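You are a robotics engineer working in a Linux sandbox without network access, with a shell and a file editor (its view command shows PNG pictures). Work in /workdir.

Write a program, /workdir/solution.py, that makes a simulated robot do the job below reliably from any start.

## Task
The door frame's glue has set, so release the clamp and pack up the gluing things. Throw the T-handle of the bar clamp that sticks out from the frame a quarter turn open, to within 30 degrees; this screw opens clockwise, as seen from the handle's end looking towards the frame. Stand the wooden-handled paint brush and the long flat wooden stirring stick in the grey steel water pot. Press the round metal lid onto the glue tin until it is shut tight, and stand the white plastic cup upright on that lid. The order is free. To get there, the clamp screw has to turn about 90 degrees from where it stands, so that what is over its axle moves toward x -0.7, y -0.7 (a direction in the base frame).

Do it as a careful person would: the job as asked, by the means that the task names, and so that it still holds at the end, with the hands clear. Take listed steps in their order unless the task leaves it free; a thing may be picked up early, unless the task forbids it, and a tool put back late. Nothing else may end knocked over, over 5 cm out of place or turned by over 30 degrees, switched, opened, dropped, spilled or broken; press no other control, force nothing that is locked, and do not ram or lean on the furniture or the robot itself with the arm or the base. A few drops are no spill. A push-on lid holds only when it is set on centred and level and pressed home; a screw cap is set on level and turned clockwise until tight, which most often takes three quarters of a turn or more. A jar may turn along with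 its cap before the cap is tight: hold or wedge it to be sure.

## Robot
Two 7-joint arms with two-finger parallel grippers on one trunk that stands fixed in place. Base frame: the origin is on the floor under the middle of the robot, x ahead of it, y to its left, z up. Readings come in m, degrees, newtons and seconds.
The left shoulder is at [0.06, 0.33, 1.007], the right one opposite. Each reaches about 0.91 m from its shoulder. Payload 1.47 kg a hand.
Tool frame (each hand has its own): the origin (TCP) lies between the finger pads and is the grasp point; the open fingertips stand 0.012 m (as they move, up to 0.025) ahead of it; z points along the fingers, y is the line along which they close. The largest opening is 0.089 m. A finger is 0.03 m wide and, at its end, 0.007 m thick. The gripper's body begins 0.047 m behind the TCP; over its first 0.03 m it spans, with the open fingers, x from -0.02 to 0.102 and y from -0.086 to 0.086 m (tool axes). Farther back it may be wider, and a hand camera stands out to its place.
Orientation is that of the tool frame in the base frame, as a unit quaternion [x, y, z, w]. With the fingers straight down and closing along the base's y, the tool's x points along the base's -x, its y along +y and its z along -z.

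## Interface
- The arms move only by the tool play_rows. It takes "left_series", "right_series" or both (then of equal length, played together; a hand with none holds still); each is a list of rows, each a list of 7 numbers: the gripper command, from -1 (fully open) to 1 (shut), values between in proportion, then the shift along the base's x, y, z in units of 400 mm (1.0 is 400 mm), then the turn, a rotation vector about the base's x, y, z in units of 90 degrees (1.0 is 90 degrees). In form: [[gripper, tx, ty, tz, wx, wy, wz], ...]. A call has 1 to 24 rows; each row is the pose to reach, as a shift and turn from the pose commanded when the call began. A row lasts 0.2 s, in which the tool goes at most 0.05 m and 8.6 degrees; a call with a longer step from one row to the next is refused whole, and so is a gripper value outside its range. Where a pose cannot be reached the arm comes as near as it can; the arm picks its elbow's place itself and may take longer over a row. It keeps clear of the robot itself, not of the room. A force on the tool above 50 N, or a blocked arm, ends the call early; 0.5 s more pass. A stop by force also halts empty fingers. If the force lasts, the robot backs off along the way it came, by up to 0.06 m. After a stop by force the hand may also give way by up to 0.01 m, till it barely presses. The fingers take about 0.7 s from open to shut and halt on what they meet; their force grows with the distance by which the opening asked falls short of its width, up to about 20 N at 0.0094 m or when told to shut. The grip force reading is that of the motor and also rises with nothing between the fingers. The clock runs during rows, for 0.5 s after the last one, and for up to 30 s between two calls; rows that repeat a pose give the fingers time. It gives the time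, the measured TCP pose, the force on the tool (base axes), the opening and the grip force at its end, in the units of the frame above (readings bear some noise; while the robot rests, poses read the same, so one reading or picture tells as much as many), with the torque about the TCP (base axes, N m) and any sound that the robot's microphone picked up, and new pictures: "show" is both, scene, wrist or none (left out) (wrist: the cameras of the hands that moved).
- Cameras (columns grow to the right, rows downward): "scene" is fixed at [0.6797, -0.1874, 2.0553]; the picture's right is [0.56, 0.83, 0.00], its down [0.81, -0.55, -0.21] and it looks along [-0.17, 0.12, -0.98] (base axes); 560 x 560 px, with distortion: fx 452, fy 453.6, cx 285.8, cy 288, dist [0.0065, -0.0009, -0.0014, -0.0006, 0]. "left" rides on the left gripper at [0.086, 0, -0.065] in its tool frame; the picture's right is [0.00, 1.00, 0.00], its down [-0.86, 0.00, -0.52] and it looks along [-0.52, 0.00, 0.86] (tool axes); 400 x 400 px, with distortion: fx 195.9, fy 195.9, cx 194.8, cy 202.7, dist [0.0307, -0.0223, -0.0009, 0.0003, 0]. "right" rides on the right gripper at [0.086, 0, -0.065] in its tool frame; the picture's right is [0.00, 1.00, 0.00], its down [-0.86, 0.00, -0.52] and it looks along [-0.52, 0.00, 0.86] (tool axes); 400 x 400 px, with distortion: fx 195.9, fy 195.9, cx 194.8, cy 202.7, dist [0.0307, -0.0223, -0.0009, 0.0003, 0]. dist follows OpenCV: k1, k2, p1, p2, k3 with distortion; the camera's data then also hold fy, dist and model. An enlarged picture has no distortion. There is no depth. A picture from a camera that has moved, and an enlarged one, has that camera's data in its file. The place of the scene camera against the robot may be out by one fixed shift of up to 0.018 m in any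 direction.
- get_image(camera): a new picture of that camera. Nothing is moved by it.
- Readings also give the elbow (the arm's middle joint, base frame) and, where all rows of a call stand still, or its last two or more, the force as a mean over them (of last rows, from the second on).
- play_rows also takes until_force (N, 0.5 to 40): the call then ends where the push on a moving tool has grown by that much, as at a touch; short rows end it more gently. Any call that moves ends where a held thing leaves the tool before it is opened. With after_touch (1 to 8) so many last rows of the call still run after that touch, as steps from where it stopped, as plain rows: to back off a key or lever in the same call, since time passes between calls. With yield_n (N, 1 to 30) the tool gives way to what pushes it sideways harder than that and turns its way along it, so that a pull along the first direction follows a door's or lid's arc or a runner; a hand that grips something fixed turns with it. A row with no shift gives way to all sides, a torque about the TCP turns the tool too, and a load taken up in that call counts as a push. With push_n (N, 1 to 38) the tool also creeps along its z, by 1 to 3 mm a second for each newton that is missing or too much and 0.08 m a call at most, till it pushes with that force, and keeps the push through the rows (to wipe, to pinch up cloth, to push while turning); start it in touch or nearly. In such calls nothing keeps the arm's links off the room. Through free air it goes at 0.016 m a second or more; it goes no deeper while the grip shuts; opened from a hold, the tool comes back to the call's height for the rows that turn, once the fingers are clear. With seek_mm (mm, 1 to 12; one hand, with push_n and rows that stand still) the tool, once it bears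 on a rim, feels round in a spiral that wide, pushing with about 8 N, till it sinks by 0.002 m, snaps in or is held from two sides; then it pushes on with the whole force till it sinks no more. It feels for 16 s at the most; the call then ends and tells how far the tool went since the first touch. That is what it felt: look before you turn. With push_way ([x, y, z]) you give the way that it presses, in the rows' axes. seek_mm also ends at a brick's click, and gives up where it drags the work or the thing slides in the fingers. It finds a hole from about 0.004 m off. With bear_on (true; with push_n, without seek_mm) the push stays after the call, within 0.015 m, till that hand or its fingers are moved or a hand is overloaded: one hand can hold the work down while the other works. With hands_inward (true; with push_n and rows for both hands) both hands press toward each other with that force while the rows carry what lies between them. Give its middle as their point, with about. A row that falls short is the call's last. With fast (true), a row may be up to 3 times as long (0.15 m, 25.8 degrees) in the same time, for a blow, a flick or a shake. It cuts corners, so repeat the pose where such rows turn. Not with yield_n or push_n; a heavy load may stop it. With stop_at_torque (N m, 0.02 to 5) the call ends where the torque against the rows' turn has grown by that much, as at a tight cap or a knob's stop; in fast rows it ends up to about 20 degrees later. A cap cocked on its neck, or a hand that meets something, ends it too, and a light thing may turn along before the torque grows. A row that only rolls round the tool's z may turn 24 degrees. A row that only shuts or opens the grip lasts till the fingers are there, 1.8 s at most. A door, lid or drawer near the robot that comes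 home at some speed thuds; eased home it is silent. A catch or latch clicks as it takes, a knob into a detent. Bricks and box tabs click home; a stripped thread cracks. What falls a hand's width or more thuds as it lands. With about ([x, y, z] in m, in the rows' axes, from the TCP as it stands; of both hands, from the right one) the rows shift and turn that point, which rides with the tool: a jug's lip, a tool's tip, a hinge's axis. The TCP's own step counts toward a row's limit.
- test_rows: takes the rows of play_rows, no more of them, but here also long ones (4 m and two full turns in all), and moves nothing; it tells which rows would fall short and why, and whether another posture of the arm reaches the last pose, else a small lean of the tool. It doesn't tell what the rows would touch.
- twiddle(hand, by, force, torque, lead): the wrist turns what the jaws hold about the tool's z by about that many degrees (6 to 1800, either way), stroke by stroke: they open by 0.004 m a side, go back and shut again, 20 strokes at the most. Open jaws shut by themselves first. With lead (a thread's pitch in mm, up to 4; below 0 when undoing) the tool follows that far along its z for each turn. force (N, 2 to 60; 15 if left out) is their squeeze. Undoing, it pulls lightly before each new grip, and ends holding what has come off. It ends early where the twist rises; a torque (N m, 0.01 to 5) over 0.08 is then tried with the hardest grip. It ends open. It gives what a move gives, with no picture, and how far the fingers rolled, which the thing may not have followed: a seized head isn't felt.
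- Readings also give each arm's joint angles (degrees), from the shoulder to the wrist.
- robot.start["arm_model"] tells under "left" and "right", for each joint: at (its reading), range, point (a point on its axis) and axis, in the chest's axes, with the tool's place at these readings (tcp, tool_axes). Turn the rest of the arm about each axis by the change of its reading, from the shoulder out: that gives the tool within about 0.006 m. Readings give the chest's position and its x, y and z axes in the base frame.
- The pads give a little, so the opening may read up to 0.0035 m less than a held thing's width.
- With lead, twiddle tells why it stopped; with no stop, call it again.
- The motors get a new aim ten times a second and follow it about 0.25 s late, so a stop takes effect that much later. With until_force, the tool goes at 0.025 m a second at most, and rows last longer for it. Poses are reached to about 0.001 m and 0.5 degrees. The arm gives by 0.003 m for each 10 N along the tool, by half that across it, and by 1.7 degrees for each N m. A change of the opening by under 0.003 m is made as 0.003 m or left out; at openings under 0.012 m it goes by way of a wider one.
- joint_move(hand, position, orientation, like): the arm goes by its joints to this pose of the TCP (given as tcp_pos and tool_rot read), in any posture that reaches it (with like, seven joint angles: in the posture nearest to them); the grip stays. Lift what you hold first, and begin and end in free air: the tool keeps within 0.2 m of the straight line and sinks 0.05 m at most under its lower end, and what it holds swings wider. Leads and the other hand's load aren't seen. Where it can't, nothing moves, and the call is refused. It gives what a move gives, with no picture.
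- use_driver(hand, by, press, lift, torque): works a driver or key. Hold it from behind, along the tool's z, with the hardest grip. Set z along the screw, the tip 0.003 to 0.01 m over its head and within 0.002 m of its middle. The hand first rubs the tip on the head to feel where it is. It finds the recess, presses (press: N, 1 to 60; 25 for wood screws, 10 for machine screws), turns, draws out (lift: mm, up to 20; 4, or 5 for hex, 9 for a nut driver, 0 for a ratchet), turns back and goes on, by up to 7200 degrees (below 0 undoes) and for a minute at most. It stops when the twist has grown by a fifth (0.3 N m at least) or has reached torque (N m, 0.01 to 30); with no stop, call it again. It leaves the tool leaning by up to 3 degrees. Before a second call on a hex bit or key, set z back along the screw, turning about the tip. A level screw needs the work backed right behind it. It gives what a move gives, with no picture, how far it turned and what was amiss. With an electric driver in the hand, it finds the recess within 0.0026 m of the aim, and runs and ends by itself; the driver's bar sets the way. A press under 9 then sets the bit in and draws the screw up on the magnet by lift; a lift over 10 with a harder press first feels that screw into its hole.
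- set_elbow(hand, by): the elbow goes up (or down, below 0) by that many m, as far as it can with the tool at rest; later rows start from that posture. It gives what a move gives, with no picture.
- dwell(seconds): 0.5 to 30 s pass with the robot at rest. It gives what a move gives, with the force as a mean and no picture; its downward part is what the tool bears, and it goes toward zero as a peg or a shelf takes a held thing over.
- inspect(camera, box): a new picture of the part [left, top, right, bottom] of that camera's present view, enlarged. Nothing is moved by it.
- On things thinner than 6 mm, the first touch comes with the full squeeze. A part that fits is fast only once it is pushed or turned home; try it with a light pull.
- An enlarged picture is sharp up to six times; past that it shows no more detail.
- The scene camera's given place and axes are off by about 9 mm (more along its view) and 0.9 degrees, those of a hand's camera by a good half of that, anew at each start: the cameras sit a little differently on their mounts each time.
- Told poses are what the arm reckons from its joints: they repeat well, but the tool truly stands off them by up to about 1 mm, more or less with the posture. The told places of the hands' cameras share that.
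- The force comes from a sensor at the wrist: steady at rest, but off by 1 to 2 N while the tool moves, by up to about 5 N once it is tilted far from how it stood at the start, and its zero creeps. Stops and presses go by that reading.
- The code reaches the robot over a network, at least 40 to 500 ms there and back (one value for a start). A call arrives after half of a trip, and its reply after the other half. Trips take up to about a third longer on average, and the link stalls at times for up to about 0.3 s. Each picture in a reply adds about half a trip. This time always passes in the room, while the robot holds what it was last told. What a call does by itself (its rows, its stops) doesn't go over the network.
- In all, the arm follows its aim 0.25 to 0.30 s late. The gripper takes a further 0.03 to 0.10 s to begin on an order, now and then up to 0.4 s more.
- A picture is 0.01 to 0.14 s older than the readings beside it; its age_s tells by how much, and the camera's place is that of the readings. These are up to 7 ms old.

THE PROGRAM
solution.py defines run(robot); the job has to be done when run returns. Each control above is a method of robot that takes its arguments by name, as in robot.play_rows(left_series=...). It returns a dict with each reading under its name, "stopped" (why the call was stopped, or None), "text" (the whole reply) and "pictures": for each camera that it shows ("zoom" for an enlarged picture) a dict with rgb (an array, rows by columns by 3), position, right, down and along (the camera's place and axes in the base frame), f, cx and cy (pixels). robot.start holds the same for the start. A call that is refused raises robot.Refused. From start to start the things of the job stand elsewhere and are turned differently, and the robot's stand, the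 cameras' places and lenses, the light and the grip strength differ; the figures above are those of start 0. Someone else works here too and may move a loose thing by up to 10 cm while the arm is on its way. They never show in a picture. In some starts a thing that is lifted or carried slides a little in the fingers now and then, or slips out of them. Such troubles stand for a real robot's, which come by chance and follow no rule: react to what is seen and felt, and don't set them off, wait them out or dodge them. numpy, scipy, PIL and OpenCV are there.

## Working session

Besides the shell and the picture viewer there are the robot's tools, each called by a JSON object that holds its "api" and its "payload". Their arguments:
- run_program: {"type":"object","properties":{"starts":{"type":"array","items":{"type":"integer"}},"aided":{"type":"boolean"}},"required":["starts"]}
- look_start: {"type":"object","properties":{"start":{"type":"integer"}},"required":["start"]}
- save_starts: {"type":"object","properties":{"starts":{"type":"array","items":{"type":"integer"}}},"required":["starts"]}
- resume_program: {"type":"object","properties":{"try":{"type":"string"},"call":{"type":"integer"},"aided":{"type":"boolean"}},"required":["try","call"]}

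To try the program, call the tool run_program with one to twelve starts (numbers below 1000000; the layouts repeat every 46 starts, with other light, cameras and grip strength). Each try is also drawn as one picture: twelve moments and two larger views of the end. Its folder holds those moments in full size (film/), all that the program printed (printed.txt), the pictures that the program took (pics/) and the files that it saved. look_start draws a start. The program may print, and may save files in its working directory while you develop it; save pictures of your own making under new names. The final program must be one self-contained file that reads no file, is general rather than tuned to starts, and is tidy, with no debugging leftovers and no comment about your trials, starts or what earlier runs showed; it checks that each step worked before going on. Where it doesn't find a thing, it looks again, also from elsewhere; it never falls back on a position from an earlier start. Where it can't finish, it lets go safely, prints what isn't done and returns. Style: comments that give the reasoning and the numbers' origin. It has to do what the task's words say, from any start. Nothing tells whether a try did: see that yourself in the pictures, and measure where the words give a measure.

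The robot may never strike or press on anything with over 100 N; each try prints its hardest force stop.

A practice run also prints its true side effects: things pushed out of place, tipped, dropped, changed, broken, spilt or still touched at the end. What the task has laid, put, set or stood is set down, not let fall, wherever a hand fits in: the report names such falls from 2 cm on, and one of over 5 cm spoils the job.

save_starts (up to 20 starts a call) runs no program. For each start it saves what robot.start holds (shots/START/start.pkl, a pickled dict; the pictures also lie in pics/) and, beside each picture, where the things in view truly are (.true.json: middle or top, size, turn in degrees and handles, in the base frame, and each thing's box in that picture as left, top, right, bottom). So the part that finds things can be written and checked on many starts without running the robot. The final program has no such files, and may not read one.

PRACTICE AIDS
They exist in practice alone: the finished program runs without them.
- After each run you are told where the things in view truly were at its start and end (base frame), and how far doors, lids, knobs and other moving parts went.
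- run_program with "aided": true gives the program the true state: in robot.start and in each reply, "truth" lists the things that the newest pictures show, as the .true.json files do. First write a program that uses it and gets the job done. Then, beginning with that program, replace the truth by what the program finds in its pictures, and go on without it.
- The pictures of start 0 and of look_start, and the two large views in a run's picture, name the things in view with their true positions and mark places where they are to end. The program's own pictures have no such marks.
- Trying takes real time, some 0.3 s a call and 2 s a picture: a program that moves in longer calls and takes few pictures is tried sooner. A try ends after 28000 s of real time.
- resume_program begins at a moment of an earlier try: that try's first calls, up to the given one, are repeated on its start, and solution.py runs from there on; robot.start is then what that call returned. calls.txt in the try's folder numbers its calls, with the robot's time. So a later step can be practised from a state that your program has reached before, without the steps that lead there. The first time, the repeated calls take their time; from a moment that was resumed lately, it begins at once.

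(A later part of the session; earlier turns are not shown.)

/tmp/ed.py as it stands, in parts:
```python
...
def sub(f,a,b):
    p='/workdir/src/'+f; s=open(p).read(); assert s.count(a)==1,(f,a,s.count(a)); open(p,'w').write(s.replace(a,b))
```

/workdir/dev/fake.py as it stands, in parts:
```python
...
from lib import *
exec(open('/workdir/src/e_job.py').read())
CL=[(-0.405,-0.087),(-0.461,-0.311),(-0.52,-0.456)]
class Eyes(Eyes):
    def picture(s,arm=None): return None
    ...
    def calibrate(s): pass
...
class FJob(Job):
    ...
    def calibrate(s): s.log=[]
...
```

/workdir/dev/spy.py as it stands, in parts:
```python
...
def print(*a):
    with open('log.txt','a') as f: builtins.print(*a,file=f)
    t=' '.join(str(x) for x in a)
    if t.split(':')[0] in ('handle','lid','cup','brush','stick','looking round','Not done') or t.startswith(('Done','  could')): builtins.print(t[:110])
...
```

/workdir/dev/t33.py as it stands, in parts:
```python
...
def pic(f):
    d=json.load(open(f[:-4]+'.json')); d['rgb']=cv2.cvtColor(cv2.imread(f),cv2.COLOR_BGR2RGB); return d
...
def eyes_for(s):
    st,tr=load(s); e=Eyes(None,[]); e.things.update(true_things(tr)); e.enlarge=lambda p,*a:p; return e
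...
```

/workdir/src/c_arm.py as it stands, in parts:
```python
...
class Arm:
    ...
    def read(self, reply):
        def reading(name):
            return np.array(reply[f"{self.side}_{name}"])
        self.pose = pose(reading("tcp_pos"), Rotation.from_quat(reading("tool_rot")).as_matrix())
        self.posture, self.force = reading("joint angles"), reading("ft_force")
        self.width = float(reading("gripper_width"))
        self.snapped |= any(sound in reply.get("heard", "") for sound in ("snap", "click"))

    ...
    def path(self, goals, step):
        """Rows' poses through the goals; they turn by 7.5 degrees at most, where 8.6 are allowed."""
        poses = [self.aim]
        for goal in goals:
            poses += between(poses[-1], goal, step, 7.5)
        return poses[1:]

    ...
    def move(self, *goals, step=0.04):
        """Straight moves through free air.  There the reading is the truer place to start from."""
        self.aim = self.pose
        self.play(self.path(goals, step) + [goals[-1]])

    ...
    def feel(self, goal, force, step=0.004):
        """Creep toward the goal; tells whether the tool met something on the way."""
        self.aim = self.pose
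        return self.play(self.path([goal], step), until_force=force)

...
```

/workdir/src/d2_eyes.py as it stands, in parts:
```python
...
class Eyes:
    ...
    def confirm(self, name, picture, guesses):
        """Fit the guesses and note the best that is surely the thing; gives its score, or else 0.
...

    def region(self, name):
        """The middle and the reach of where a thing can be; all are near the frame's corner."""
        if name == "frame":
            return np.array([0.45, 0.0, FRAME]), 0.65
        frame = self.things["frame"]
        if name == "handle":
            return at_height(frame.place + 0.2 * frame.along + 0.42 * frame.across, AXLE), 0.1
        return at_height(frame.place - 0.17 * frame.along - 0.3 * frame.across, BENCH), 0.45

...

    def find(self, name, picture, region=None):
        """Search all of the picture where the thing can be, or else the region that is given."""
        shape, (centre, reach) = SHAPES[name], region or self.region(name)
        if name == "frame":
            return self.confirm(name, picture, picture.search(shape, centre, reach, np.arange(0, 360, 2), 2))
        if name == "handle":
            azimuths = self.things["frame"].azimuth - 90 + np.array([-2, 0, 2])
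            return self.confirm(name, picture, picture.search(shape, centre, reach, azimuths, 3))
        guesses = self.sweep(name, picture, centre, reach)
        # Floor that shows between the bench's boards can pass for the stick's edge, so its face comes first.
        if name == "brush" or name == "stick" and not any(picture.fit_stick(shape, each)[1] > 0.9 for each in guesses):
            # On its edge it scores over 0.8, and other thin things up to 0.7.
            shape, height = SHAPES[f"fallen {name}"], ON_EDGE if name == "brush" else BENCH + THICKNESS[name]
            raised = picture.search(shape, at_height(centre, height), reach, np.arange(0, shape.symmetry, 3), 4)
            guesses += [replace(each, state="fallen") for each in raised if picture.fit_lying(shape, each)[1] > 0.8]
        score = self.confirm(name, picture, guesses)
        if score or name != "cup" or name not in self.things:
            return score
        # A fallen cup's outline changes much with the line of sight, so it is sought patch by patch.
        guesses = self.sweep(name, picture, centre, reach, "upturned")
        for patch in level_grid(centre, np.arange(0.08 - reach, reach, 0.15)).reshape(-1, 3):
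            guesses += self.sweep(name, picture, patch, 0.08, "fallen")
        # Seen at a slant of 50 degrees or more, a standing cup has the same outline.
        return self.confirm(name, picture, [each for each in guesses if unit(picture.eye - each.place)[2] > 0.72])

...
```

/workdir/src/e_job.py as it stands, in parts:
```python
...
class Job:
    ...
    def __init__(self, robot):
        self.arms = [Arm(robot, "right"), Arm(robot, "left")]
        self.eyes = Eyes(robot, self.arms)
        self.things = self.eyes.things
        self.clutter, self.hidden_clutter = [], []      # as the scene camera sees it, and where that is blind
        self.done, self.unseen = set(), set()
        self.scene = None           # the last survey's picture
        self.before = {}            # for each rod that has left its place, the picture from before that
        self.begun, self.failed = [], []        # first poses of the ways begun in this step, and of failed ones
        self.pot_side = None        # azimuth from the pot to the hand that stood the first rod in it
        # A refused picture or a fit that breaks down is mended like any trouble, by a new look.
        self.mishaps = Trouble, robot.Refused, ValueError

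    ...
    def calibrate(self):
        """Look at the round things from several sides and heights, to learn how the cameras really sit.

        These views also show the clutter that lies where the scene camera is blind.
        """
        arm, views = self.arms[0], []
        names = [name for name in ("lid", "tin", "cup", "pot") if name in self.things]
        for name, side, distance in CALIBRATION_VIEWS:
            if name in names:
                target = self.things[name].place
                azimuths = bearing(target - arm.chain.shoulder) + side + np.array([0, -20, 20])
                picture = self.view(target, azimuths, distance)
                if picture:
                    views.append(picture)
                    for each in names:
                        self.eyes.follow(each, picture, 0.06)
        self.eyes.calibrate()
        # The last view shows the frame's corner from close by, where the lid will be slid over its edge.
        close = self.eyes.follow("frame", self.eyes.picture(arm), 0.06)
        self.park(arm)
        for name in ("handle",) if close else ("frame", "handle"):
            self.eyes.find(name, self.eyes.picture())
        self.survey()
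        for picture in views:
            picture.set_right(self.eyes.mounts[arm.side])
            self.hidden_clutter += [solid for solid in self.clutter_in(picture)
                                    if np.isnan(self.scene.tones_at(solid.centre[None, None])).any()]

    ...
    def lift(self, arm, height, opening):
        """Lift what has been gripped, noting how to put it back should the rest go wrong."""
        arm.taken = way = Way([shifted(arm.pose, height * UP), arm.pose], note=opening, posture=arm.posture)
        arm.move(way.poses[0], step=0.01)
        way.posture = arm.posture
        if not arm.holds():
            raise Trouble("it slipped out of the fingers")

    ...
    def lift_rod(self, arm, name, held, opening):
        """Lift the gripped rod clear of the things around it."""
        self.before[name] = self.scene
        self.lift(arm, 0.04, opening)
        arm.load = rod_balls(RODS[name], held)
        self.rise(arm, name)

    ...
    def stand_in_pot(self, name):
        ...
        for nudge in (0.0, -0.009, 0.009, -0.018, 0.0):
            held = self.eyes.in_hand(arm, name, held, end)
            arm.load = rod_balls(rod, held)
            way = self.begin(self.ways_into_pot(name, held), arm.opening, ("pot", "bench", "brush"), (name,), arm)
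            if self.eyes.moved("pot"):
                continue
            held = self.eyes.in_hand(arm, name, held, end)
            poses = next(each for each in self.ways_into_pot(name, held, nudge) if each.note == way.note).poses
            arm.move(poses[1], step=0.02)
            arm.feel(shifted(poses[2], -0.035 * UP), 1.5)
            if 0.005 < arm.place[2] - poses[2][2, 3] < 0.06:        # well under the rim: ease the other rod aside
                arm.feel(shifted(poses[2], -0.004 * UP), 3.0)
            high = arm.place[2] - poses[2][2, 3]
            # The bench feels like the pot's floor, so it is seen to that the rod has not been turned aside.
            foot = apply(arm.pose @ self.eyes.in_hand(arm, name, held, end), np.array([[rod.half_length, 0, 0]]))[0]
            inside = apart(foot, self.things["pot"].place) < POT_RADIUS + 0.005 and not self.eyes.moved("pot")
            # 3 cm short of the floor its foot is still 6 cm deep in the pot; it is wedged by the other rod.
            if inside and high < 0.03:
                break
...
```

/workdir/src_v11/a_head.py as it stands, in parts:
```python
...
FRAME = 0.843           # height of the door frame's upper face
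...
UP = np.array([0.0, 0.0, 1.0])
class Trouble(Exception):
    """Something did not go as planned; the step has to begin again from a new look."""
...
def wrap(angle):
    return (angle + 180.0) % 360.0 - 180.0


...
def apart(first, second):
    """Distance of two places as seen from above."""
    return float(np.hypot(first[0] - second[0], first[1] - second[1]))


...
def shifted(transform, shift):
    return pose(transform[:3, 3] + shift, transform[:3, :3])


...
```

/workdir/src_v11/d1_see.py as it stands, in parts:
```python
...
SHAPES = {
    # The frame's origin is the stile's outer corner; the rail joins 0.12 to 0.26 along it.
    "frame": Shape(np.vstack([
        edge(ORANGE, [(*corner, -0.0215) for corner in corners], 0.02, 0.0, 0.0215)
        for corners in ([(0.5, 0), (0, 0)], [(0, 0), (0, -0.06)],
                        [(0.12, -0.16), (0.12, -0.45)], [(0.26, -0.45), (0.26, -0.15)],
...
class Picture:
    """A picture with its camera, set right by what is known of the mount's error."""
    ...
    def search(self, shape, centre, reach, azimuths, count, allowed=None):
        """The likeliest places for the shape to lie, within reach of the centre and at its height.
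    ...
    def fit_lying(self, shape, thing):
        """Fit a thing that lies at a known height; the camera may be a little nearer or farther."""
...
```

View /workdir/viz/a.png

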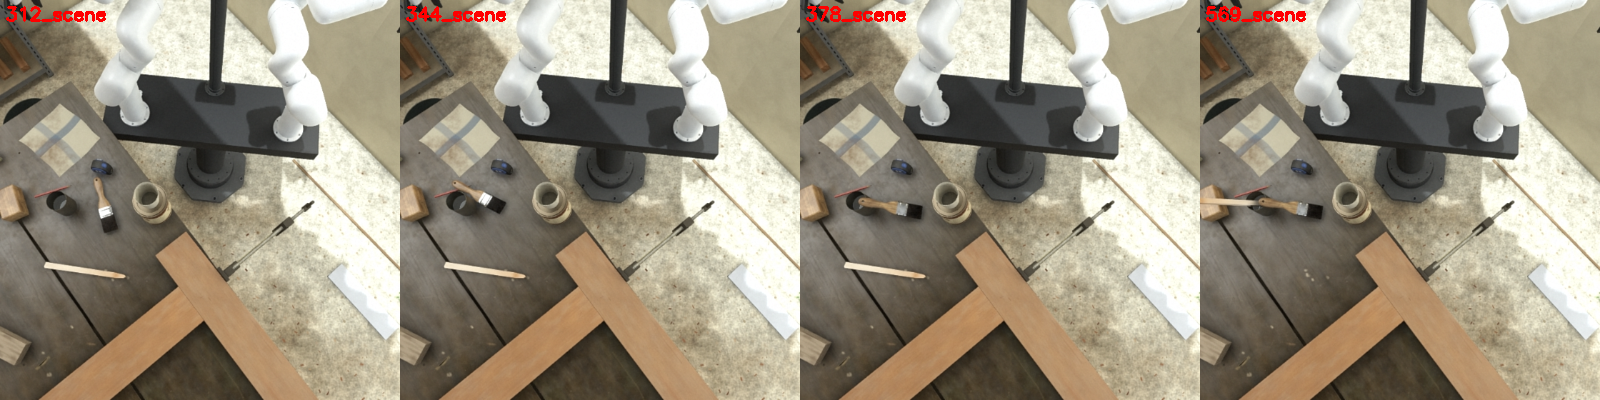

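```bash
cd /workdir; python3 - <<'E'
exec(open('/tmp/ed.py').read())
sub('d2_eyes.py','''    def region(self, name):
        """The middle and the reach of where a thing can be; all are near the frame's corner."""
        if name == "frame":
            return np.array([0.45, 0.0, FRAME]), 0.65
        frame = self.things["frame"]
''','''    def region(self, name, frame=None):
        """The middle and the reach of where a thing can be; all are near the frame's corner."""
        if name == "frame":
            return np.array([0.45, 0.0, FRAME]), 0.65
        frame = frame or self.things["frame"]
''')
sub('d2_eyes.py','''    def find(self, name, picture, region=None):
        """Search all of the picture where the thing can be, or else the region that is given."""
        shape, (centre, reach) = SHAPES[name], region or self.region(name)
        if name == "frame":
            return self.confirm(name, picture, picture.search(shape, centre, reach, np.arange(0, 360, 2), 2))
        if name == "handle":
            azimuths = self.things["frame"].azimuth - 90 + np.array([-2, 0, 2])
            return self.confirm(name, picture, picture.search(shape, centre, reach, azimuths, 3))
''','''    def handles(self, picture, frame):
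        """Guesses for the clamp's handle, whose screw sticks out squarely from this frame."""
        azimuths = frame.azimuth - 90 + np.array([-2, 0, 2])
        return picture.search(SHAPES["handle"], *self.region("handle", frame), azimuths, 3)

    def frames(self, picture):
        """Guesses for the frame, best first.  The rail's outline is much like the stile's, but it has no clamp."""
        shape, rated = SHAPES["frame"], []
        for guess in picture.search(shape, *self.region("frame"), np.arange(0, 360, 2), 3):
            frame, score = picture.fit_lying(shape, guess)
            clamp = [picture.fit_lying(SHAPES["handle"], each)[1] for each in self.handles(picture, frame)]
            rated.append((score + max(clamp, default=0.0), frame))
        return [frame for _, frame in sorted(rated, key=lambda each: -each[0])]

    def find(self, name, picture, region=None):
        """Search all of the picture where the thing can be, or else the region that is given."""
        if name == "frame":
            return self.confirm(name, picture, self.frames(picture)[:1])
        if name == "handle":
            return self.confirm(name, picture, self.handles(picture, self.things["frame"]))
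        shape, (centre, reach) = SHAPES[name], region or self.region(name)
''')
sub('e_job.py','''        self.before[name] = self.scene
        self.lift(arm, 0.04, opening)
''','''        self.lift(arm, 0.04, opening)
''')
sub('e_job.py','''            arm.move(poses[1], step=0.02)
            arm.feel(shifted(poses[2], -0.035 * UP), 1.5)
''','''            self.before[name] = self.scene
            arm.move(poses[1], step=0.02)
            arm.feel(shifted(poses[2], -0.035 * UP), 1.5)
''')
sub('e_job.py','''# for each rod that has left its place, the picture from before that''','''# for each rod that has been brought over the pot, the picture from before''')
sub('e_job.py','''        self.eyes.calibrate()
''','''        if len(views) < 2:      # then the frame, by which all else is sought, may have been mistaken
            self.things.clear()
            raise Trouble("the things cannot be seen from close by")
        self.eyes.calibrate()
''')
E
grep -n "before" src/e_job.py dev/spy.py dev/mkresume.py dev/fake.py | head -30; cat src/d1_see.py
```

```text
src/e_job.py:122:        self.before = {}            # for each rod that has been brought over the pot, the picture from before
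src/e_job.py:279:            stands = name in self.before and "pot" in things and self.eyes.stands(name, self.before[name], scene)
src/e_job.py:281:                lies = self.eyes.toppled(name, self.before[name], scene)
src/e_job.py:290:                self.before.pop(name, None)
src/e_job.py:550:            for arm in self.arms:       # what was heard before this was not the lid
src/e_job.py:921:            self.before[name] = self.scene
dev/mkresume.py:25:    _init3(s,robot); s.pot_side=s.things['brush'].azimuth; s.before['brush']=None


# ------------------------------------------------------------------- finding shapes in pictures

# Pictures are read as three logarithmic tones: lightness, red over green, and green over blue.
# Steps in these do not change with a camera's brightness or colour cast.  Each kind of edge is
# the weights that make a clear step from outside to inside count 1; EITHER ignores the sign.
LIGHTER, DARKER, WOOD, ORANGE, WHITE, EITHER = range(6)
KINDS = np.array([[5, 0, 0], [-5, 0, 0], [2, 5, 4], [0, 10, 1], [2, -8, 0], [4, 10, 8]], np.float32)


def strength(kind, step):
    return np.sqrt(step ** 2 @ KINDS[kind] ** 2) if kind == EITHER else step @ KINDS[kind]


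def edge(kind, corners, spacing, radius=0.0, half_height=0.0):
    """Pieces of an edge through the corners (x, y, z), which has the inside on its left.

    A rounded edge is given by its axis and radius, an upright side by its middle and half height.
    Each row holds a piece's place, direction, kind, radius and half height.
    """
    corners = np.array(corners, float)
    run = np.concatenate([[0.0], np.cumsum(np.linalg.norm(np.diff(corners, axis=0), axis=1))])
    cuts = np.linspace(0.0, run[-1], max(round(run[-1] / spacing), 1) + 1)
    ends = np.column_stack([np.interp(cuts, run, column) for column in corners.T])
    return np.hstack([(ends[1:] + ends[:-1]) / 2, unit(np.diff(ends, axis=0)),
                      np.tile([kind, radius, half_height], (len(ends) - 1, 1))])


def ring(kind, radius, count=48):
    return edge(kind, [radius * flat(azimuth) for azimuth in range(0, 361, 2)], 2 * np.pi * radius / count)


def mirrored(*edges):
    """The edges together with their mirror images in the thing's long axis."""
    half = np.vstack(edges)
    return np.vstack([half, half * [1, -1, 1, -1, 1, -1, 1, 1, 1]])


def lying_cup():
    """The cup's sides along x, and the discs of its base and its rim, which are 0.03 and 0.039 in radius."""
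    def short(x, y, way):
        return (np.array([x, y, 0.0]) + np.outer([-0.001, 0.001], way)) @ turn([0, CUP_SLOPE, 0])
    sides = [edge(WHITE, short(x, 0, [-1, 0, 0]), 1, 0.0354 + 0.12 * x) for x in np.linspace(-0.032, 0.032, 10)]
    discs = [edge(WHITE, short(0.038 * end, share * radius, [0, end, 0]), 1, 0.0, radius * np.sqrt(1 - share ** 2))
             for end, radius in ((-1, 0.03), (1, 0.039)) for share in np.linspace(0.1, 0.8, 5)]
    return mirrored(*sides, *discs)


@dataclass
class Shape:
    """A thing's outline in its own frame, as pieces of edges."""
    pieces: np.ndarray
    cell: float             # of the grid on which it is searched for
    symmetry: float         # it looks the same after a turn by this angle; 0 for a round thing
    sure: float             # a fit in which this share of the outline is seen is the thing
    shade: tuple = ()       # a kind of step, an inner and an outer circle (radius, height), and its limits there
    shown: float = 0.6      # with less than this share in view, the hidden rest counts against it
    slope: float = 0.0      # its upright sides lean back by this angle

    @property
    def kinds(self):
        return self.pieces[:, 6].astype(int)

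    @property
    def extent(self):
        return np.hypot(self.pieces[:, 0], self.pieces[:, 1]).max() + self.pieces[:, 7].max()

    def of_kind(self, kind):
        """The same outline against another ground, where all of its edges are of this kind."""
        return replace(self, pieces=np.where(np.arange(9) == 6, kind, self.pieces))

    def seen_from(self, eye):
        """The points of the outline as it appears from there, and their outward normals."""
        points, tangents, (radius, half_height) = self.pieces[:, :3], self.pieces[:, 3:6], self.pieces[:, 7:].T
        normals, up = np.cross(tangents, eye - points), turn([0, -self.slope, 0]) @ UP
        radius = radius * (1 + 0.5 * radius ** 2 / np.sum(normals ** 2, 1))     # from close by it looks thicker
        normals = unit(normals)
        return points + radius[:, None] * normals + np.outer(half_height * np.sign(normals @ up), up), normals


# The outlines' sizes are read off rectified, enlarged pictures of the things.
SHAPES = {
    # The frame's origin is the stile's outer corner; the rail joins 0.12 to 0.26 along it.
    "frame": Shape(np.vstack([
        edge(ORANGE, [(*corner, -0.0215) for corner in corners], 0.02, 0.0, 0.0215)
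        for corners in ([(0.5, 0), (0, 0)], [(0, 0), (0, -0.06)],
                        [(0.12, -0.16), (0.12, -0.45)], [(0.26, -0.45), (0.26, -0.15)],
                        [(0.28, -STILE_WIDTH), (0.5, -STILE_WIDTH)])]), 0.008, 360, 0.4),
    # The handle's origin is its hub: cross bar, its end, hub, the hub's two faces, screw.
    "handle": Shape(mirrored(
        edge(EITHER, [(0, 0.016, 0), (0, 0.073, 0)], 0.005, BAR_RADIUS),
        edge(EITHER, [(0, 0.073, 0), (0, 0.016, 0)], 0.005, BAR_RADIUS),
        edge(EITHER, [(0.004, BAR_HALF, 0), (-0.004, BAR_HALF, 0)], 0.002, 0.0, 0.004),
        edge(EITHER, [(0.018, 0, 0), (0.009, 0, 0)], 0.004, 0.011),
        edge(EITHER, [(-0.009, 0, 0), (-0.018, 0, 0)], 0.004, 0.011),
        edge(EITHER, [(-0.018, 0.007, 0), (-0.018, 0, 0)], 0.003, 0.0, 0.009),
        edge(EITHER, [(0.068, 0, 0), (0.024, 0, 0)], 0.008, 0.0055)), 0.0025, 360, 0.6),
    # Round things differ in the size of their rims, and in how light they are inside.
    "lid": Shape(np.vstack([ring(EITHER, LID_RADIUS), ring(DARKER, 0.045)]), 0.002, 0, 0.55,
                 (LIGHTER, (0.03, 0), (0.05, 0), -2.0, 2.5)),
    "tin": Shape(np.vstack([ring(DARKER, 0.048), ring(LIGHTER, 0.0595, 24)]), 0.002, 0, 0.55,
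                 (DARKER, (0.035, 0), (0.05, 0), 1.5, np.inf)),
    "cup": Shape(np.vstack([ring(DARKER, 0.0373), ring(LIGHTER, 0.039)]), 0.002, 0, 0.52,
                 (LIGHTER, (0.036, 0), (0.065, 0), -0.25, np.inf)),
    "pot": Shape(ring(DARKER, 0.0347), 0.0015, 0, 0.7, (DARKER, (0.028, 0), (0.055, 0), -0.5, np.inf)),
    # Wooden blocks have much the same outline as a fallen cup, but stand out by 1.3 at most, and it by 1.9.
    "fallen cup": Shape(lying_cup(), 0.003, 360, 0.7, (WHITE, (0.015, 0.03), (0.085, 0), 1.5, np.inf), 0.7, CUP_SLOPE),
    "upturned cup": Shape(ring(LIGHTER, 0.0316), 0.002, 0, 0.7, (WHITE, (0.015, 0), (0.085, 0), 1.5, np.inf)),
    # The brush: handle, the ferrule's two ends and its side, bristles.
    "brush": Shape(mirrored(
        edge(WOOD, [(x, y, -0.0085) for x, y in (
            (0.015, 0.0185), (0.003, 0.0168), (-0.012, 0.0113), (-0.022, 0.0066), (-0.032, 0.0045), (-0.042, 0.005),
            (-0.057, 0.0073), (-0.08, 0.0098), (-0.094, 0.009), (-0.105, 0.0055), (-0.109, 0.0))], 0.006, 0.006),
        edge(ORANGE, [(0.015, 0, -0.001), (0.015, 0.02, -0.001)], 0.006),
        edge(DARKER, [(0.052, 0.022, -0.001), (0.052, 0, -0.001)], 0.006),
        edge(EITHER, [(0.052, 0.0195, -0.0085), (0.016, 0.0195, -0.0085)], 0.009, 0.006),
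        edge(DARKER, [(0.106, 0.0215, -0.0085), (0.056, 0.021, -0.0085)], 0.01, 0.005)), 0.003, 360, 0.55),
    # On its narrow side the brush slopes by 6 degrees, to rest on its handle's end: bristles, handle
    # from the shoulder back, and the ferrule's two ends on top, which tell it from the stick.
    "fallen brush": Shape(mirrored(
        edge(DARKER, [(x, 0, 0.108 * x - 0.026) for x in (0.104, 0.056)], 0.006, 0.008, 0.02),
        *(edge(WOOD, [(x, 0, 0.108 * x - 0.026) for x in ends], 0.009, 0.0065, half_height) for ends, half_height in (
            ((0.012, 0.0), 0.015), ((0.0, -0.018), 0.009), ((-0.018, -0.06), 0.005), ((-0.06, -0.096), 0.009))),
        edge(ORANGE, [(0.015, 0, -0.0005), (0.015, 0.005, -0.0005)], 0.001),
        edge(DARKER, [(0.051, 0.005, 0.0035), (0.051, 0, 0.0035)], 0.001)), 0.003, 360, 0.6),
    # The stick tapers to a point.  Its sides may be lit or in shade, so their upper half is counted.
    "stick": Shape(mirrored(
        edge(WOOD, [(0.149, 0.001, -0.002), (0.144, 0.005, -0.002), (0.112, 0.0092, -0.002)], 0.005, 0.0, 0.002),
        edge(WOOD, [(0.112, 0.0092, -0.002), (-0.147, 0.0104, -0.002)], 0.009, 0.0, 0.002),
        edge(WOOD, [(-0.15, 0.006, -0.002), (-0.15, 0, -0.002)], 0.002, 0.0, 0.002)), 0.003, 180, 0.7),
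    # On its edge it rises above its origin, which stays where its face would be.
    "fallen stick": Shape(mirrored(
        edge(WOOD, [(0.147, 0.004, 0.0025), (0.12, 0.004, 0.0025)], 0.009, 0.0, 0.006),
        edge(WOOD, [(0.12, 0.004, 0.0025), (-0.147, 0.004, 0.0025)], 0.009, 0.0, 0.0095)), 0.003, 180, 0.7)}


def outlines(name, thing):
    """The shapes that a thing may show.  Whether the stick is on its edge is left for the fingers to tell."""
    if name != "stick":
        return [SHAPES[f"{thing.state} {name}".strip()]]
    shapes = [SHAPES["stick"], SHAPES["fallen stick"]]
    # On the frame it stands out by being paler.  So do the frame's own edges, which score up to 0.7.
    return [replace(shape.of_kind(WHITE), sure=0.8) for shape in shapes] if thing.place[2] > FRAME else shapes


def best_fit(fits):
    return max(fits, key=lambda fit: fit[1])


def twist(amounts):
    """The pose that is a shift (m) and a turn (radians) away."""
    return pose(amounts[:3], Rotation.from_rotvec(amounts[3:]).as_matrix())


def onto(eye, point, height):
    """Where the line of sight through the point is at this height."""
    return eye + (point - eye) * (height - eye[..., 2:]) / (point - eye)[..., 2:]


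def level_grid(centre, offsets):
    """Points on a level square around the centre: x grows with the columns, y with the rows."""
    return centre + np.stack(np.meshgrid(offsets, offsets, 0.0), -1)[:, :, 0]


class Picture:
    """A picture with its camera, set right by what is known of the mount's error."""

    def __init__(self, camera, data, mount, balls=NO_LOAD):
        self.camera, self.balls = camera, balls
        self.told = pose(data["position"], np.column_stack([data["right"], data["down"], data["along"]]))
        self.set_right(mount)
        self.focus = np.array([data["f"], data.get("fy", data["f"])])
        self.middle = np.array([data["cx"], data["cy"]])
        self.distortion, self.size = data.get("dist", np.zeros(5)), len(data["rgb"])
        # The 10 keep the grain of dark parts from passing for colour.
        red, green, blue = np.log(data["rgb"].astype(np.float32) + 10).transpose(2, 0, 1)
        self.tones = np.dstack([(red + green + blue) / 3, red - green, green - blue])
        # What the robot's own parts (balls in the base frame) hide is unknown.
        pixels = np.stack(np.meshgrid(*[np.arange(self.size)] * 2), -1)
        rays = unit(np.dstack([(pixels - self.middle) / self.focus, np.ones(pixels.shape[:2])]))
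        for centre, radius in zip((balls[:, :3] - self.eye) @ self.pose[:3, :3], balls[:, 3]):
            if np.linalg.norm(centre) > 1.5 * radius:
                self.tones[rays @ centre > np.sqrt(centre @ centre - radius ** 2)] = np.nan

    def set_right(self, mount):
        self.pose = self.told @ twist(mount)
        self.eye = self.pose[:3, 3]

    def project(self, points):
        local = (points - self.eye) @ self.pose[:3, :3]
        x, y = np.moveaxis(local[..., :2] / np.maximum(local[..., 2:], 1e-3), -1, 0).clip(-1.6, 1.6)
        (k1, k2, p1, p2, k3), square = self.distortion, x * x + y * y
        grow = 1 + square * (k1 + square * (k2 + square * k3))
        bent = np.stack([x * grow + 2 * p1 * x * y + p2 * (square + 2 * x * x),
                         y * grow + 2 * p2 * x * y + p1 * (square + 2 * y * y)], -1)
        return bent * self.focus + self.middle

    def pixel_at(self, point):
        """The size of a pixel there."""
        return max((point - self.eye) @ self.pose[:3, 2], 0.05) / self.focus[0]

    def tones_at(self, points):
        """The tones at a two-dimensional array of points; NaN where they are out of view."""
        return cv2.remap(self.tones, self.project(points).astype(np.float32), None, cv2.INTER_LINEAR,
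                         borderValue=(np.nan,) * 3)

    def plan(self, centre, cells, cell):
        """The level plane around the centre as a map, so many cells each way."""
        tones = self.tones_at(level_grid(centre, (np.arange(-2 * cells, 2 * cells + 2) - 0.5) * cell / 2))
        return cv2.resize(tones, None, fx=0.5, fy=0.5, interpolation=cv2.INTER_AREA)

    def search(self, shape, centre, reach, azimuths, count, allowed=None):
        """The likeliest places for the shape to lie, within reach of the centre and at its height.

        allowed(places) tells where it can be at all.  Of equal places the more central one wins.
        """
        cells, margin = int(reach / shape.cell), int(shape.extent / shape.cell) + 2
        plan = self.plan(centre, cells + margin, shape.cell)
        slope_y, slope_x = (2 * slope for slope in np.gradient(plan, axis=(0, 1)))

        @lru_cache(None)
        def edges(kind, azimuth):
            """How much each cell looks like an edge that faces that way; one out of view is a third."""
            cos, sin, _ = flat(azimuth).astype(np.float32)
            clear = (strength(kind, -slope_x * cos - slope_y * sin)
                     - 0.7 * np.abs(strength(kind, slope_x * sin - slope_y * cos))).clip(0, 1)
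            clear = np.nan_to_num(clear, nan=0.3).astype(np.float32)
            return (clear + cv2.dilate(clear, np.ones((3, 3)))) / 2

        size = 2 * cells + 1
        scores = np.zeros((len(azimuths), size, size), np.float32)
        for score, azimuth in zip(scores, azimuths):
            axes = turn(azimuth * UP)
            points, normals = (each @ axes.T for each in shape.seen_from((self.eye - centre) @ axes))
            indices = np.round(onto(self.eye - centre, points, 0.0) / shape.cell).astype(int) + margin
            for kind, (x, y, _), normal in zip(shape.kinds, indices, normals):
                x, y = np.clip([x, y], 0, 2 * margin)
                score += edges(kind, 15 * round(bearing(normal) / 15))[y:y + size, x:x + size]
        places, found = level_grid(centre, np.arange(-cells, cells + 1) * shape.cell), []
        best = scores.max(0) * (1 - 0.1 * np.linalg.norm(places - centre, axis=-1))
        if allowed:
            best *= allowed(places)
        while len(found) < count and best.max() > 0:
            y, x = np.unravel_index(best.argmax(), best.shape)
            found.append(Thing(places[y, x], azimuths[scores[:, y, x].argmax()]))
            cv2.circle(best, (int(x), int(y)), int(0.3 * margin) + 1, 0, -1)
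        return found

    def fit(self, shape, guess, freedom, reach):
        """Move the shape from the guess onto the picture's edges, which are sought within reach.

        Each row of freedom is a likely error of the guess, as a twist in the shape's frame.
        Returns the pose, and the share of the outline that is seen there.
        """
        amounts, pixel = np.zeros(len(freedom)), max(self.pixel_at(guess[:3, 3]), 0.0005)
        fine = max(pixel, 0.0008)       # the outlines are no truer than this
        for reach in (max(reach, 3 * fine), 3 * fine):
            placed = guess @ twist(amounts @ freedom)
            points, normals = shape.seen_from(apply(np.linalg.inv(placed), self.eye[None])[0])
            offsets = np.arange(-int(4 * reach / pixel) - 4, int(4 * reach / pixel) + 5) * pixel / 4
            lines = points[:, None] + offsets[:, None] * normals[:, None]
            tones = np.mean([self.tones_at(apply(placed, lines + aside * fine * shape.pieces[:, None, 3:6]))
                             for aside in (-2, -1, 0, 1, 2)], 0)
            steps = np.array([strength(kind, line[:-8] - line[8:]) for kind, line in zip(shape.kinds, tones)])
            known = np.isfinite(steps)
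            steps, offsets = np.nan_to_num(steps), offsets[4:-4]
            # The logarithm would shift an edge toward its dark side, so it is undone to place it.
            plain = steps * np.nan_to_num(np.exp((tones[:, :-8, 0] + tones[:, 8:, 0]) / 2))
            peaks = steps.clip(0, 1) * (plain >= cv2.dilate(plain, np.ones((1, 9))))
            peaks[:, [0, -1]] = 0
            # Each piece is drawn to the peaks in a window that narrows as the pieces come to agree.
            rates, before = np.hstack([normals, np.cross(points, normals)]) @ freedom.T, amounts
            for window in np.geomspace(reach / 2, 0.7 * fine, 12):
                misses = offsets - (rates @ (amounts - before))[:, None]
                pulls = peaks ** 2 * np.exp(-0.5 * (misses / window) ** 2)
                trust = 1 / (pulls.sum(1) + 0.2) / window ** 2
                amounts = amounts + np.linalg.solve(
                    rates.T * (trust * pulls.sum(1)) @ rates + np.eye(len(amounts)),
                    rates.T @ (trust * (pulls * misses).sum(1)) - amounts)
        seen = (peaks * np.exp(-0.5 * (misses / fine) ** 4)).max(1)
        in_view = (known | (np.abs(misses) > fine)).all(1)
        return guess @ twist(amounts @ freedom), seen[in_view].sum() / max(in_view.sum(), shape.shown * len(seen))

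    def fit_lying(self, shape, thing):
        """Fit a thing that lies at a known height; the camera may be a little nearer or farther."""
        sight = (thing.place - self.eye) @ thing.pose[:3, :3]
        freedom = np.diag([0.01, 0.01, 0.0, 0.0, 0.0, 0.05 * bool(shape.symmetry)])
        freedom[2, :3] = 0.003 * unit(sight) + 0.015 * sight
        placed, score = self.fit(shape, thing.pose, freedom, 2.5 * shape.cell)
        if shape.shade:
            kind, *circles, low, high = shape.shade
            circles = [[radius * flat(azimuth) + height * UP for azimuth in range(0, 360, 10)]
                       for radius, height in circles]
            steps = strength(kind, np.subtract(*self.tones_at(apply(placed, np.array(circles)))))
            score *= np.isfinite(steps).any() and low < np.nanmedian(steps) < high
        azimuth = thing.azimuth + wrap(bearing(placed[:3, 0]) - thing.azimuth)
        return replace(thing, place=onto(self.eye, placed[:3, 3], thing.place[2]), azimuth=azimuth), score

    def fit_stick(self, shape, thing):
        """The stick's long sides fit anywhere along it, so its ends are sought in the tones on its line.

        Something light beside it can mislead this, so the guess competes.  Either end may be the pointed one.
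        """
        thing, runs = self.fit_lying(shape, thing)[0], np.arange(-0.3, 0.3, 0.002)
        line = thing.place + np.outer(runs, thing.along)
        left, middle, right = self.tones_at(np.array([line + aside * thing.across for aside in (0.02, 0.0, -0.02)]))
        # It has to stand out from both sides; from one alone, the bench does so beside a gap between boards.
        wood = np.minimum(strength(shape.kinds[0], middle - left), strength(shape.kinds[0], middle - right))
        wood = np.nan_to_num(wood.clip(0, 1) - 0.5)
        covered = np.convolve(wood, np.ones(round(shape.extent / 0.001)), "same")
        place = line[np.argmax(covered - 20 * np.abs(runs))]        # with both ends hidden it stays put
        return best_fit(self.fit_lying(shape, Thing(middle, thing.azimuth + flip))
                        for middle, flip in product((place, thing.place), (0, 180)))
```

```bash
cd /workdir; python3 - <<'E'
exec(open('/tmp/ed.py').read())
sub('e_job.py','''        if len(views) < 2:      # then the frame, by which all else is sought, may have been mistaken
            self.things.clear()
''','''        if len(views) < 2:      # the frame, beside which all else is sought, may have been mistaken
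            self.things.clear()
            self.eyes.sightings.clear()
''')
E
cat dev/lib.py dev/t33.py | head -60; cat dev/all.sh; cat dev/build.py
cat > dev/t48.py <<'E'
import sys; sys.path.insert(0,'/workdir/dev')
from t33 import *
import glob,re,pickle,os,time
from multiprocessing import Pool
def one(d):
    s=int(re.search(r'start(\d+)',d).group(1)); fs=sorted(glob.glob(d+'pics/*_scene.png'))
    if len(fs)<2 or not os.path.exists(d+'calls.txt') or int(os.path.basename(fs[1])[:3])>14: return None
    p=Picture('scene',pic(fs[1]),np.zeros(6)); e=eyes_for(s%46); T=e.things['frame']; t=time.process_time()
    th=e.frames(p)[0]
    return d,round(float(apart(th.place,T.place)),3),round(float(abs(wrap(th.azimuth-T.azimuth))),1),time.process_time()-t
if __name__=='__main__':
    D=[d for d in sorted(glob.glob('runs/*/')) if int(d[5:8])>=19]
    with Pool(2) as p: R=[r for r in p.map(one,D) if r]
    print(len(R), np.percentile([r[1:] for r in R],[50,90,99,100],axis=0)); print([r for r in R if r[1]>0.06 or r[2]>4])
E
python3 dev/build.py; timeout 560 python3 dev/t48.py
```

```text
import sys,time; sys.path.insert(0,'/workdir/dev')
from data import *
exec(''.join(open(f'/workdir/src/{n}.py').read() for n in ('a_head','b_plan','c_arm','d1_see','d2_eyes')))
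np.set_printoptions(suppress=True,precision=3,linewidth=170)
def true_things(tr):
    out={}
    for k,t in tr.items():
        n=NAMES.get(k)
        if n=='handle':
            c,u,v,h=frame_truth(tr); out['handle']=Thing(at_height(h,AXLE),bearing(-v)); out['frame']=Thing(c,bearing(u))
        elif n: out[n]=Thing(top(t),t['yaw'] if n in('brush','stick') else 0.0)
    return out
def hand_balls(tool,width):
    b=np.vstack([finger_balls(width),HAND_BALLS[:6]]); return np.column_stack([apply(tool,b[:,:3]),b[:,3]])
def pic_of(d):
    b=hand_balls(d['tool'],d['width']) if d.get('tool') is not None and d['cam']!='scene' else NO_LOAD
    return Picture(d['cam'],d['pic'],np.zeros(6),b)
import sys; sys.path.insert(0,'/workdir/dev')
from lib import *
import json,cv2
def pic(f):
    d=json.load(open(f[:-4]+'.json')); d['rgb']=cv2.cvtColor(cv2.imread(f),cv2.COLOR_BGR2RGB); return d
class R:
    def inspect(s,camera,box): raise KeyError
def eyes_for(s):
    st,tr=load(s); e=Eyes(None,[]); e.things.update(true_things(tr)); e.enlarge=lambda p,*a:p; return e
if __name__=='__main__':
    d=pic('runs/047_start1078/pics/333_scene.png'); print(d.keys())
    e=eyes_for(1078%46); p=Picture('scene',d,np.zeros(6)); e.find('frame',p); print(e.things['frame'])
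    c,r=e.region('stick')
    for g in e.sweep('stick',p,c,r): print(g.place,g.azimuth,[round(p.fit_lying(sh,g)[1],2) for sh in outlines('stick',g)],[round(p.fit_stick(sh,g)[1],2) for sh in outlines('stick',g)])
    print(e.find('stick',p),e.things['stick'])
    d=P('runs/049_start531/L318_scene_picture_survey.pkl'); e=eyes_for(531%46); p=Picture('scene',d['pic'],d['mounts']['scene'])
    print(e.find('stick',p),e.find('stick',p,(e.region('stick')[0]+0.55*e.things['frame'].along,0.3)),e.things['stick'])
export OMP_NUM_THREADS=1 OPENBLAS_NUM_THREADS=1
(python3 dev/fake.py $(seq 0 2 45) > /tmp/f0.txt &  python3 dev/fake.py $(seq 1 2 45) > /tmp/f1.txt; wait); sort -n /tmp/f0.txt /tmp/f1.txt | sed 's/0\.0\([,)]\)/0\1/g; s/r://g; s/,)/)/g' > /tmp/fall.txt
import sys,glob
# usage: build.py [extra dev files...]  -> solution.py
parts=sorted(glob.glob('/workdir/src/*.py'))
only=[a[1:] for a in sys.argv[1:] if a.startswith('+')]
if only: parts=[p for p in parts if p.split('/')[-1][0] in only[0]]
parts+=[a for a in sys.argv[1:] if not a.startswith('+')]
open('/workdir/solution.py','w').write(''.join(open(p).read() for p in parts))
281 [[0.017 0.4   0.326]
 [0.031 0.9   0.339]
 [0.04  1.2   0.356]
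 [0.044 1.4   0.359]]
[]
```

```bash
cd /workdir; awk 'length>120' solution.py; bash dev/all.sh; grep -c " ok " /tmp/fall.txt; grep -v " ok " /tmp/fall.txt | head; python3 dev/build.py; python3 -m pyflakes solution.py 2>&1 | head
```

```text
46
python3.13: No module named pyflakes
```

{"api": "run_program", "payload": {"starts": [556,600], "aided": true}}

```text
start 556: the program ran to its end; ended at 347 s after 302 calls; force stops 0; side effects: none; picture: runs/064_start556/film.png
truly, at the start (base frame, m): clamp screw middle [0.495, 0.322, 0.824], turned to -0.0 degrees (shut -5400.0, open 1980.0); paint brush middle [0.6, -0.434, 0.808], turned 151.0 degrees; brush water pot middle [0.395, -0.264, 0.847], turned -46.0 degrees; glue tin middle [0.597, -0.221, 0.869], turned 58.0 degrees; stirring stick middle [0.849, -0.404, 0.804], turned 96.0 degrees; glue cup middle [0.802, -0.193, 0.838], turned 131.0 degrees; tin lid middle [0.665, -0.085, 0.847], turned 45.0 degrees; tape measure middle [0.354, -0.396, 0.833], turned 85.0 degrees
truly, at the end (base frame, m): clamp screw middle [0.496, 0.321, 0.824], turned to 89.8 degrees (shut -5400.0, open 1980.0); paint brush middle [0.392, -0.285, 0.908], turned 82.0 degrees; brush water pot middle [0.395, -0.264, 0.847], turned -46.0 degrees; glue tin middle [0.597, -0.221, 0.869], turned 58.0 degrees; stirring stick middle [0.401, -0.284, 0.948], turned -87.0 degrees; glue cup middle [0.598, -0.221, 0.98], turned 131.0 degrees; tin lid middle [0.597, -0.221, 0.938], turned 45.0 degrees
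truly, parts that move: clamp screw turns from -5400 (shut) to 1980 (open) degrees: -0 at the start, -0 to 89.8 on the way, 89.8 at the end; clamp jaw slides from -60 (shut) to 22 (open) mm: -0 at the start, -0 to 1 on the way, 1 at the end

start 600: the program ran to its end; ended at 404 s after 276 calls; force stops 0; side effects: none; picture: runs/064_start600/film.png
truly, at the start (base frame, m): clamp screw middle [0.627, -0.172, 0.824], turned to -0.0 degrees (shut -5400.0, open 1980.0); paint brush middle [0.171, -0.775, 0.808], turned -26.0 degrees; brush water pot middle [0.12, -0.543, 0.847], turned -24.0 degrees; glue tin middle [0.284, -0.523, 0.869], turned -36.0 degrees; stirring stick middle [0.37, -0.8, 0.804], turned 90.0 degrees; glue cup middle [0.499, -0.873, 0.838], turned 10.0 degrees; tin lid middle [0.46, -0.58, 0.847], turned 0.0 degrees; clamp jaw middle [0.626, -0.433, 0.784], slid to -0.0 (shut -0.06, open 0.022)
truly, at the end (base frame, m): clamp screw middle [0.627, -0.173, 0.824], turned to 90.3 degrees (shut -5400.0, open 1980.0); paint brush middle [0.114, -0.522, 0.908], turned -75.0 degrees; brush water pot middle [0.12, -0.542, 0.847], turned -24.0 degrees; glue tin middle [0.284, -0.523, 0.869], turned -37.0 degrees; stirring stick middle [0.08, -0.537, 0.944], turned 152.0 degrees; glue cup middle [0.286, -0.523, 0.98], turned 11.0 degrees; tin lid middle [0.284, -0.523, 0.938], turned -21.0 degrees; tape measure middle [0.02, -0.58, 0.833], turned 40.0 degrees; cotton rag middle [-0.198, -0.638, 0.801], its own corners [[-0.297, -0.773, 0.801], [-0.063, -0.729, 0.801], [-0.103, -0.511, 0.801], [-0.336, -0.555, 0.801]], 100% lying open; red pencil middle [-0.033, -0.787, 0.803], turned 70.0 degrees
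truly, parts that move: clamp screw turns from -5400 (shut) to 1980 (open) degrees: -0 at the start, -0 to 90.3 on the way, 90.3 at the end; clamp jaw slides from -60 (shut) to 22 (open) mm: -0 at the start, -0 to 1 on the way, 1 at the end
```

```bash
cd /workdir; cp solution.py solution_v12.py; rm -rf src_v12; cp -r src src_v12; grep -n "truth\|open(" solution.py
```

```text
(no output)
```

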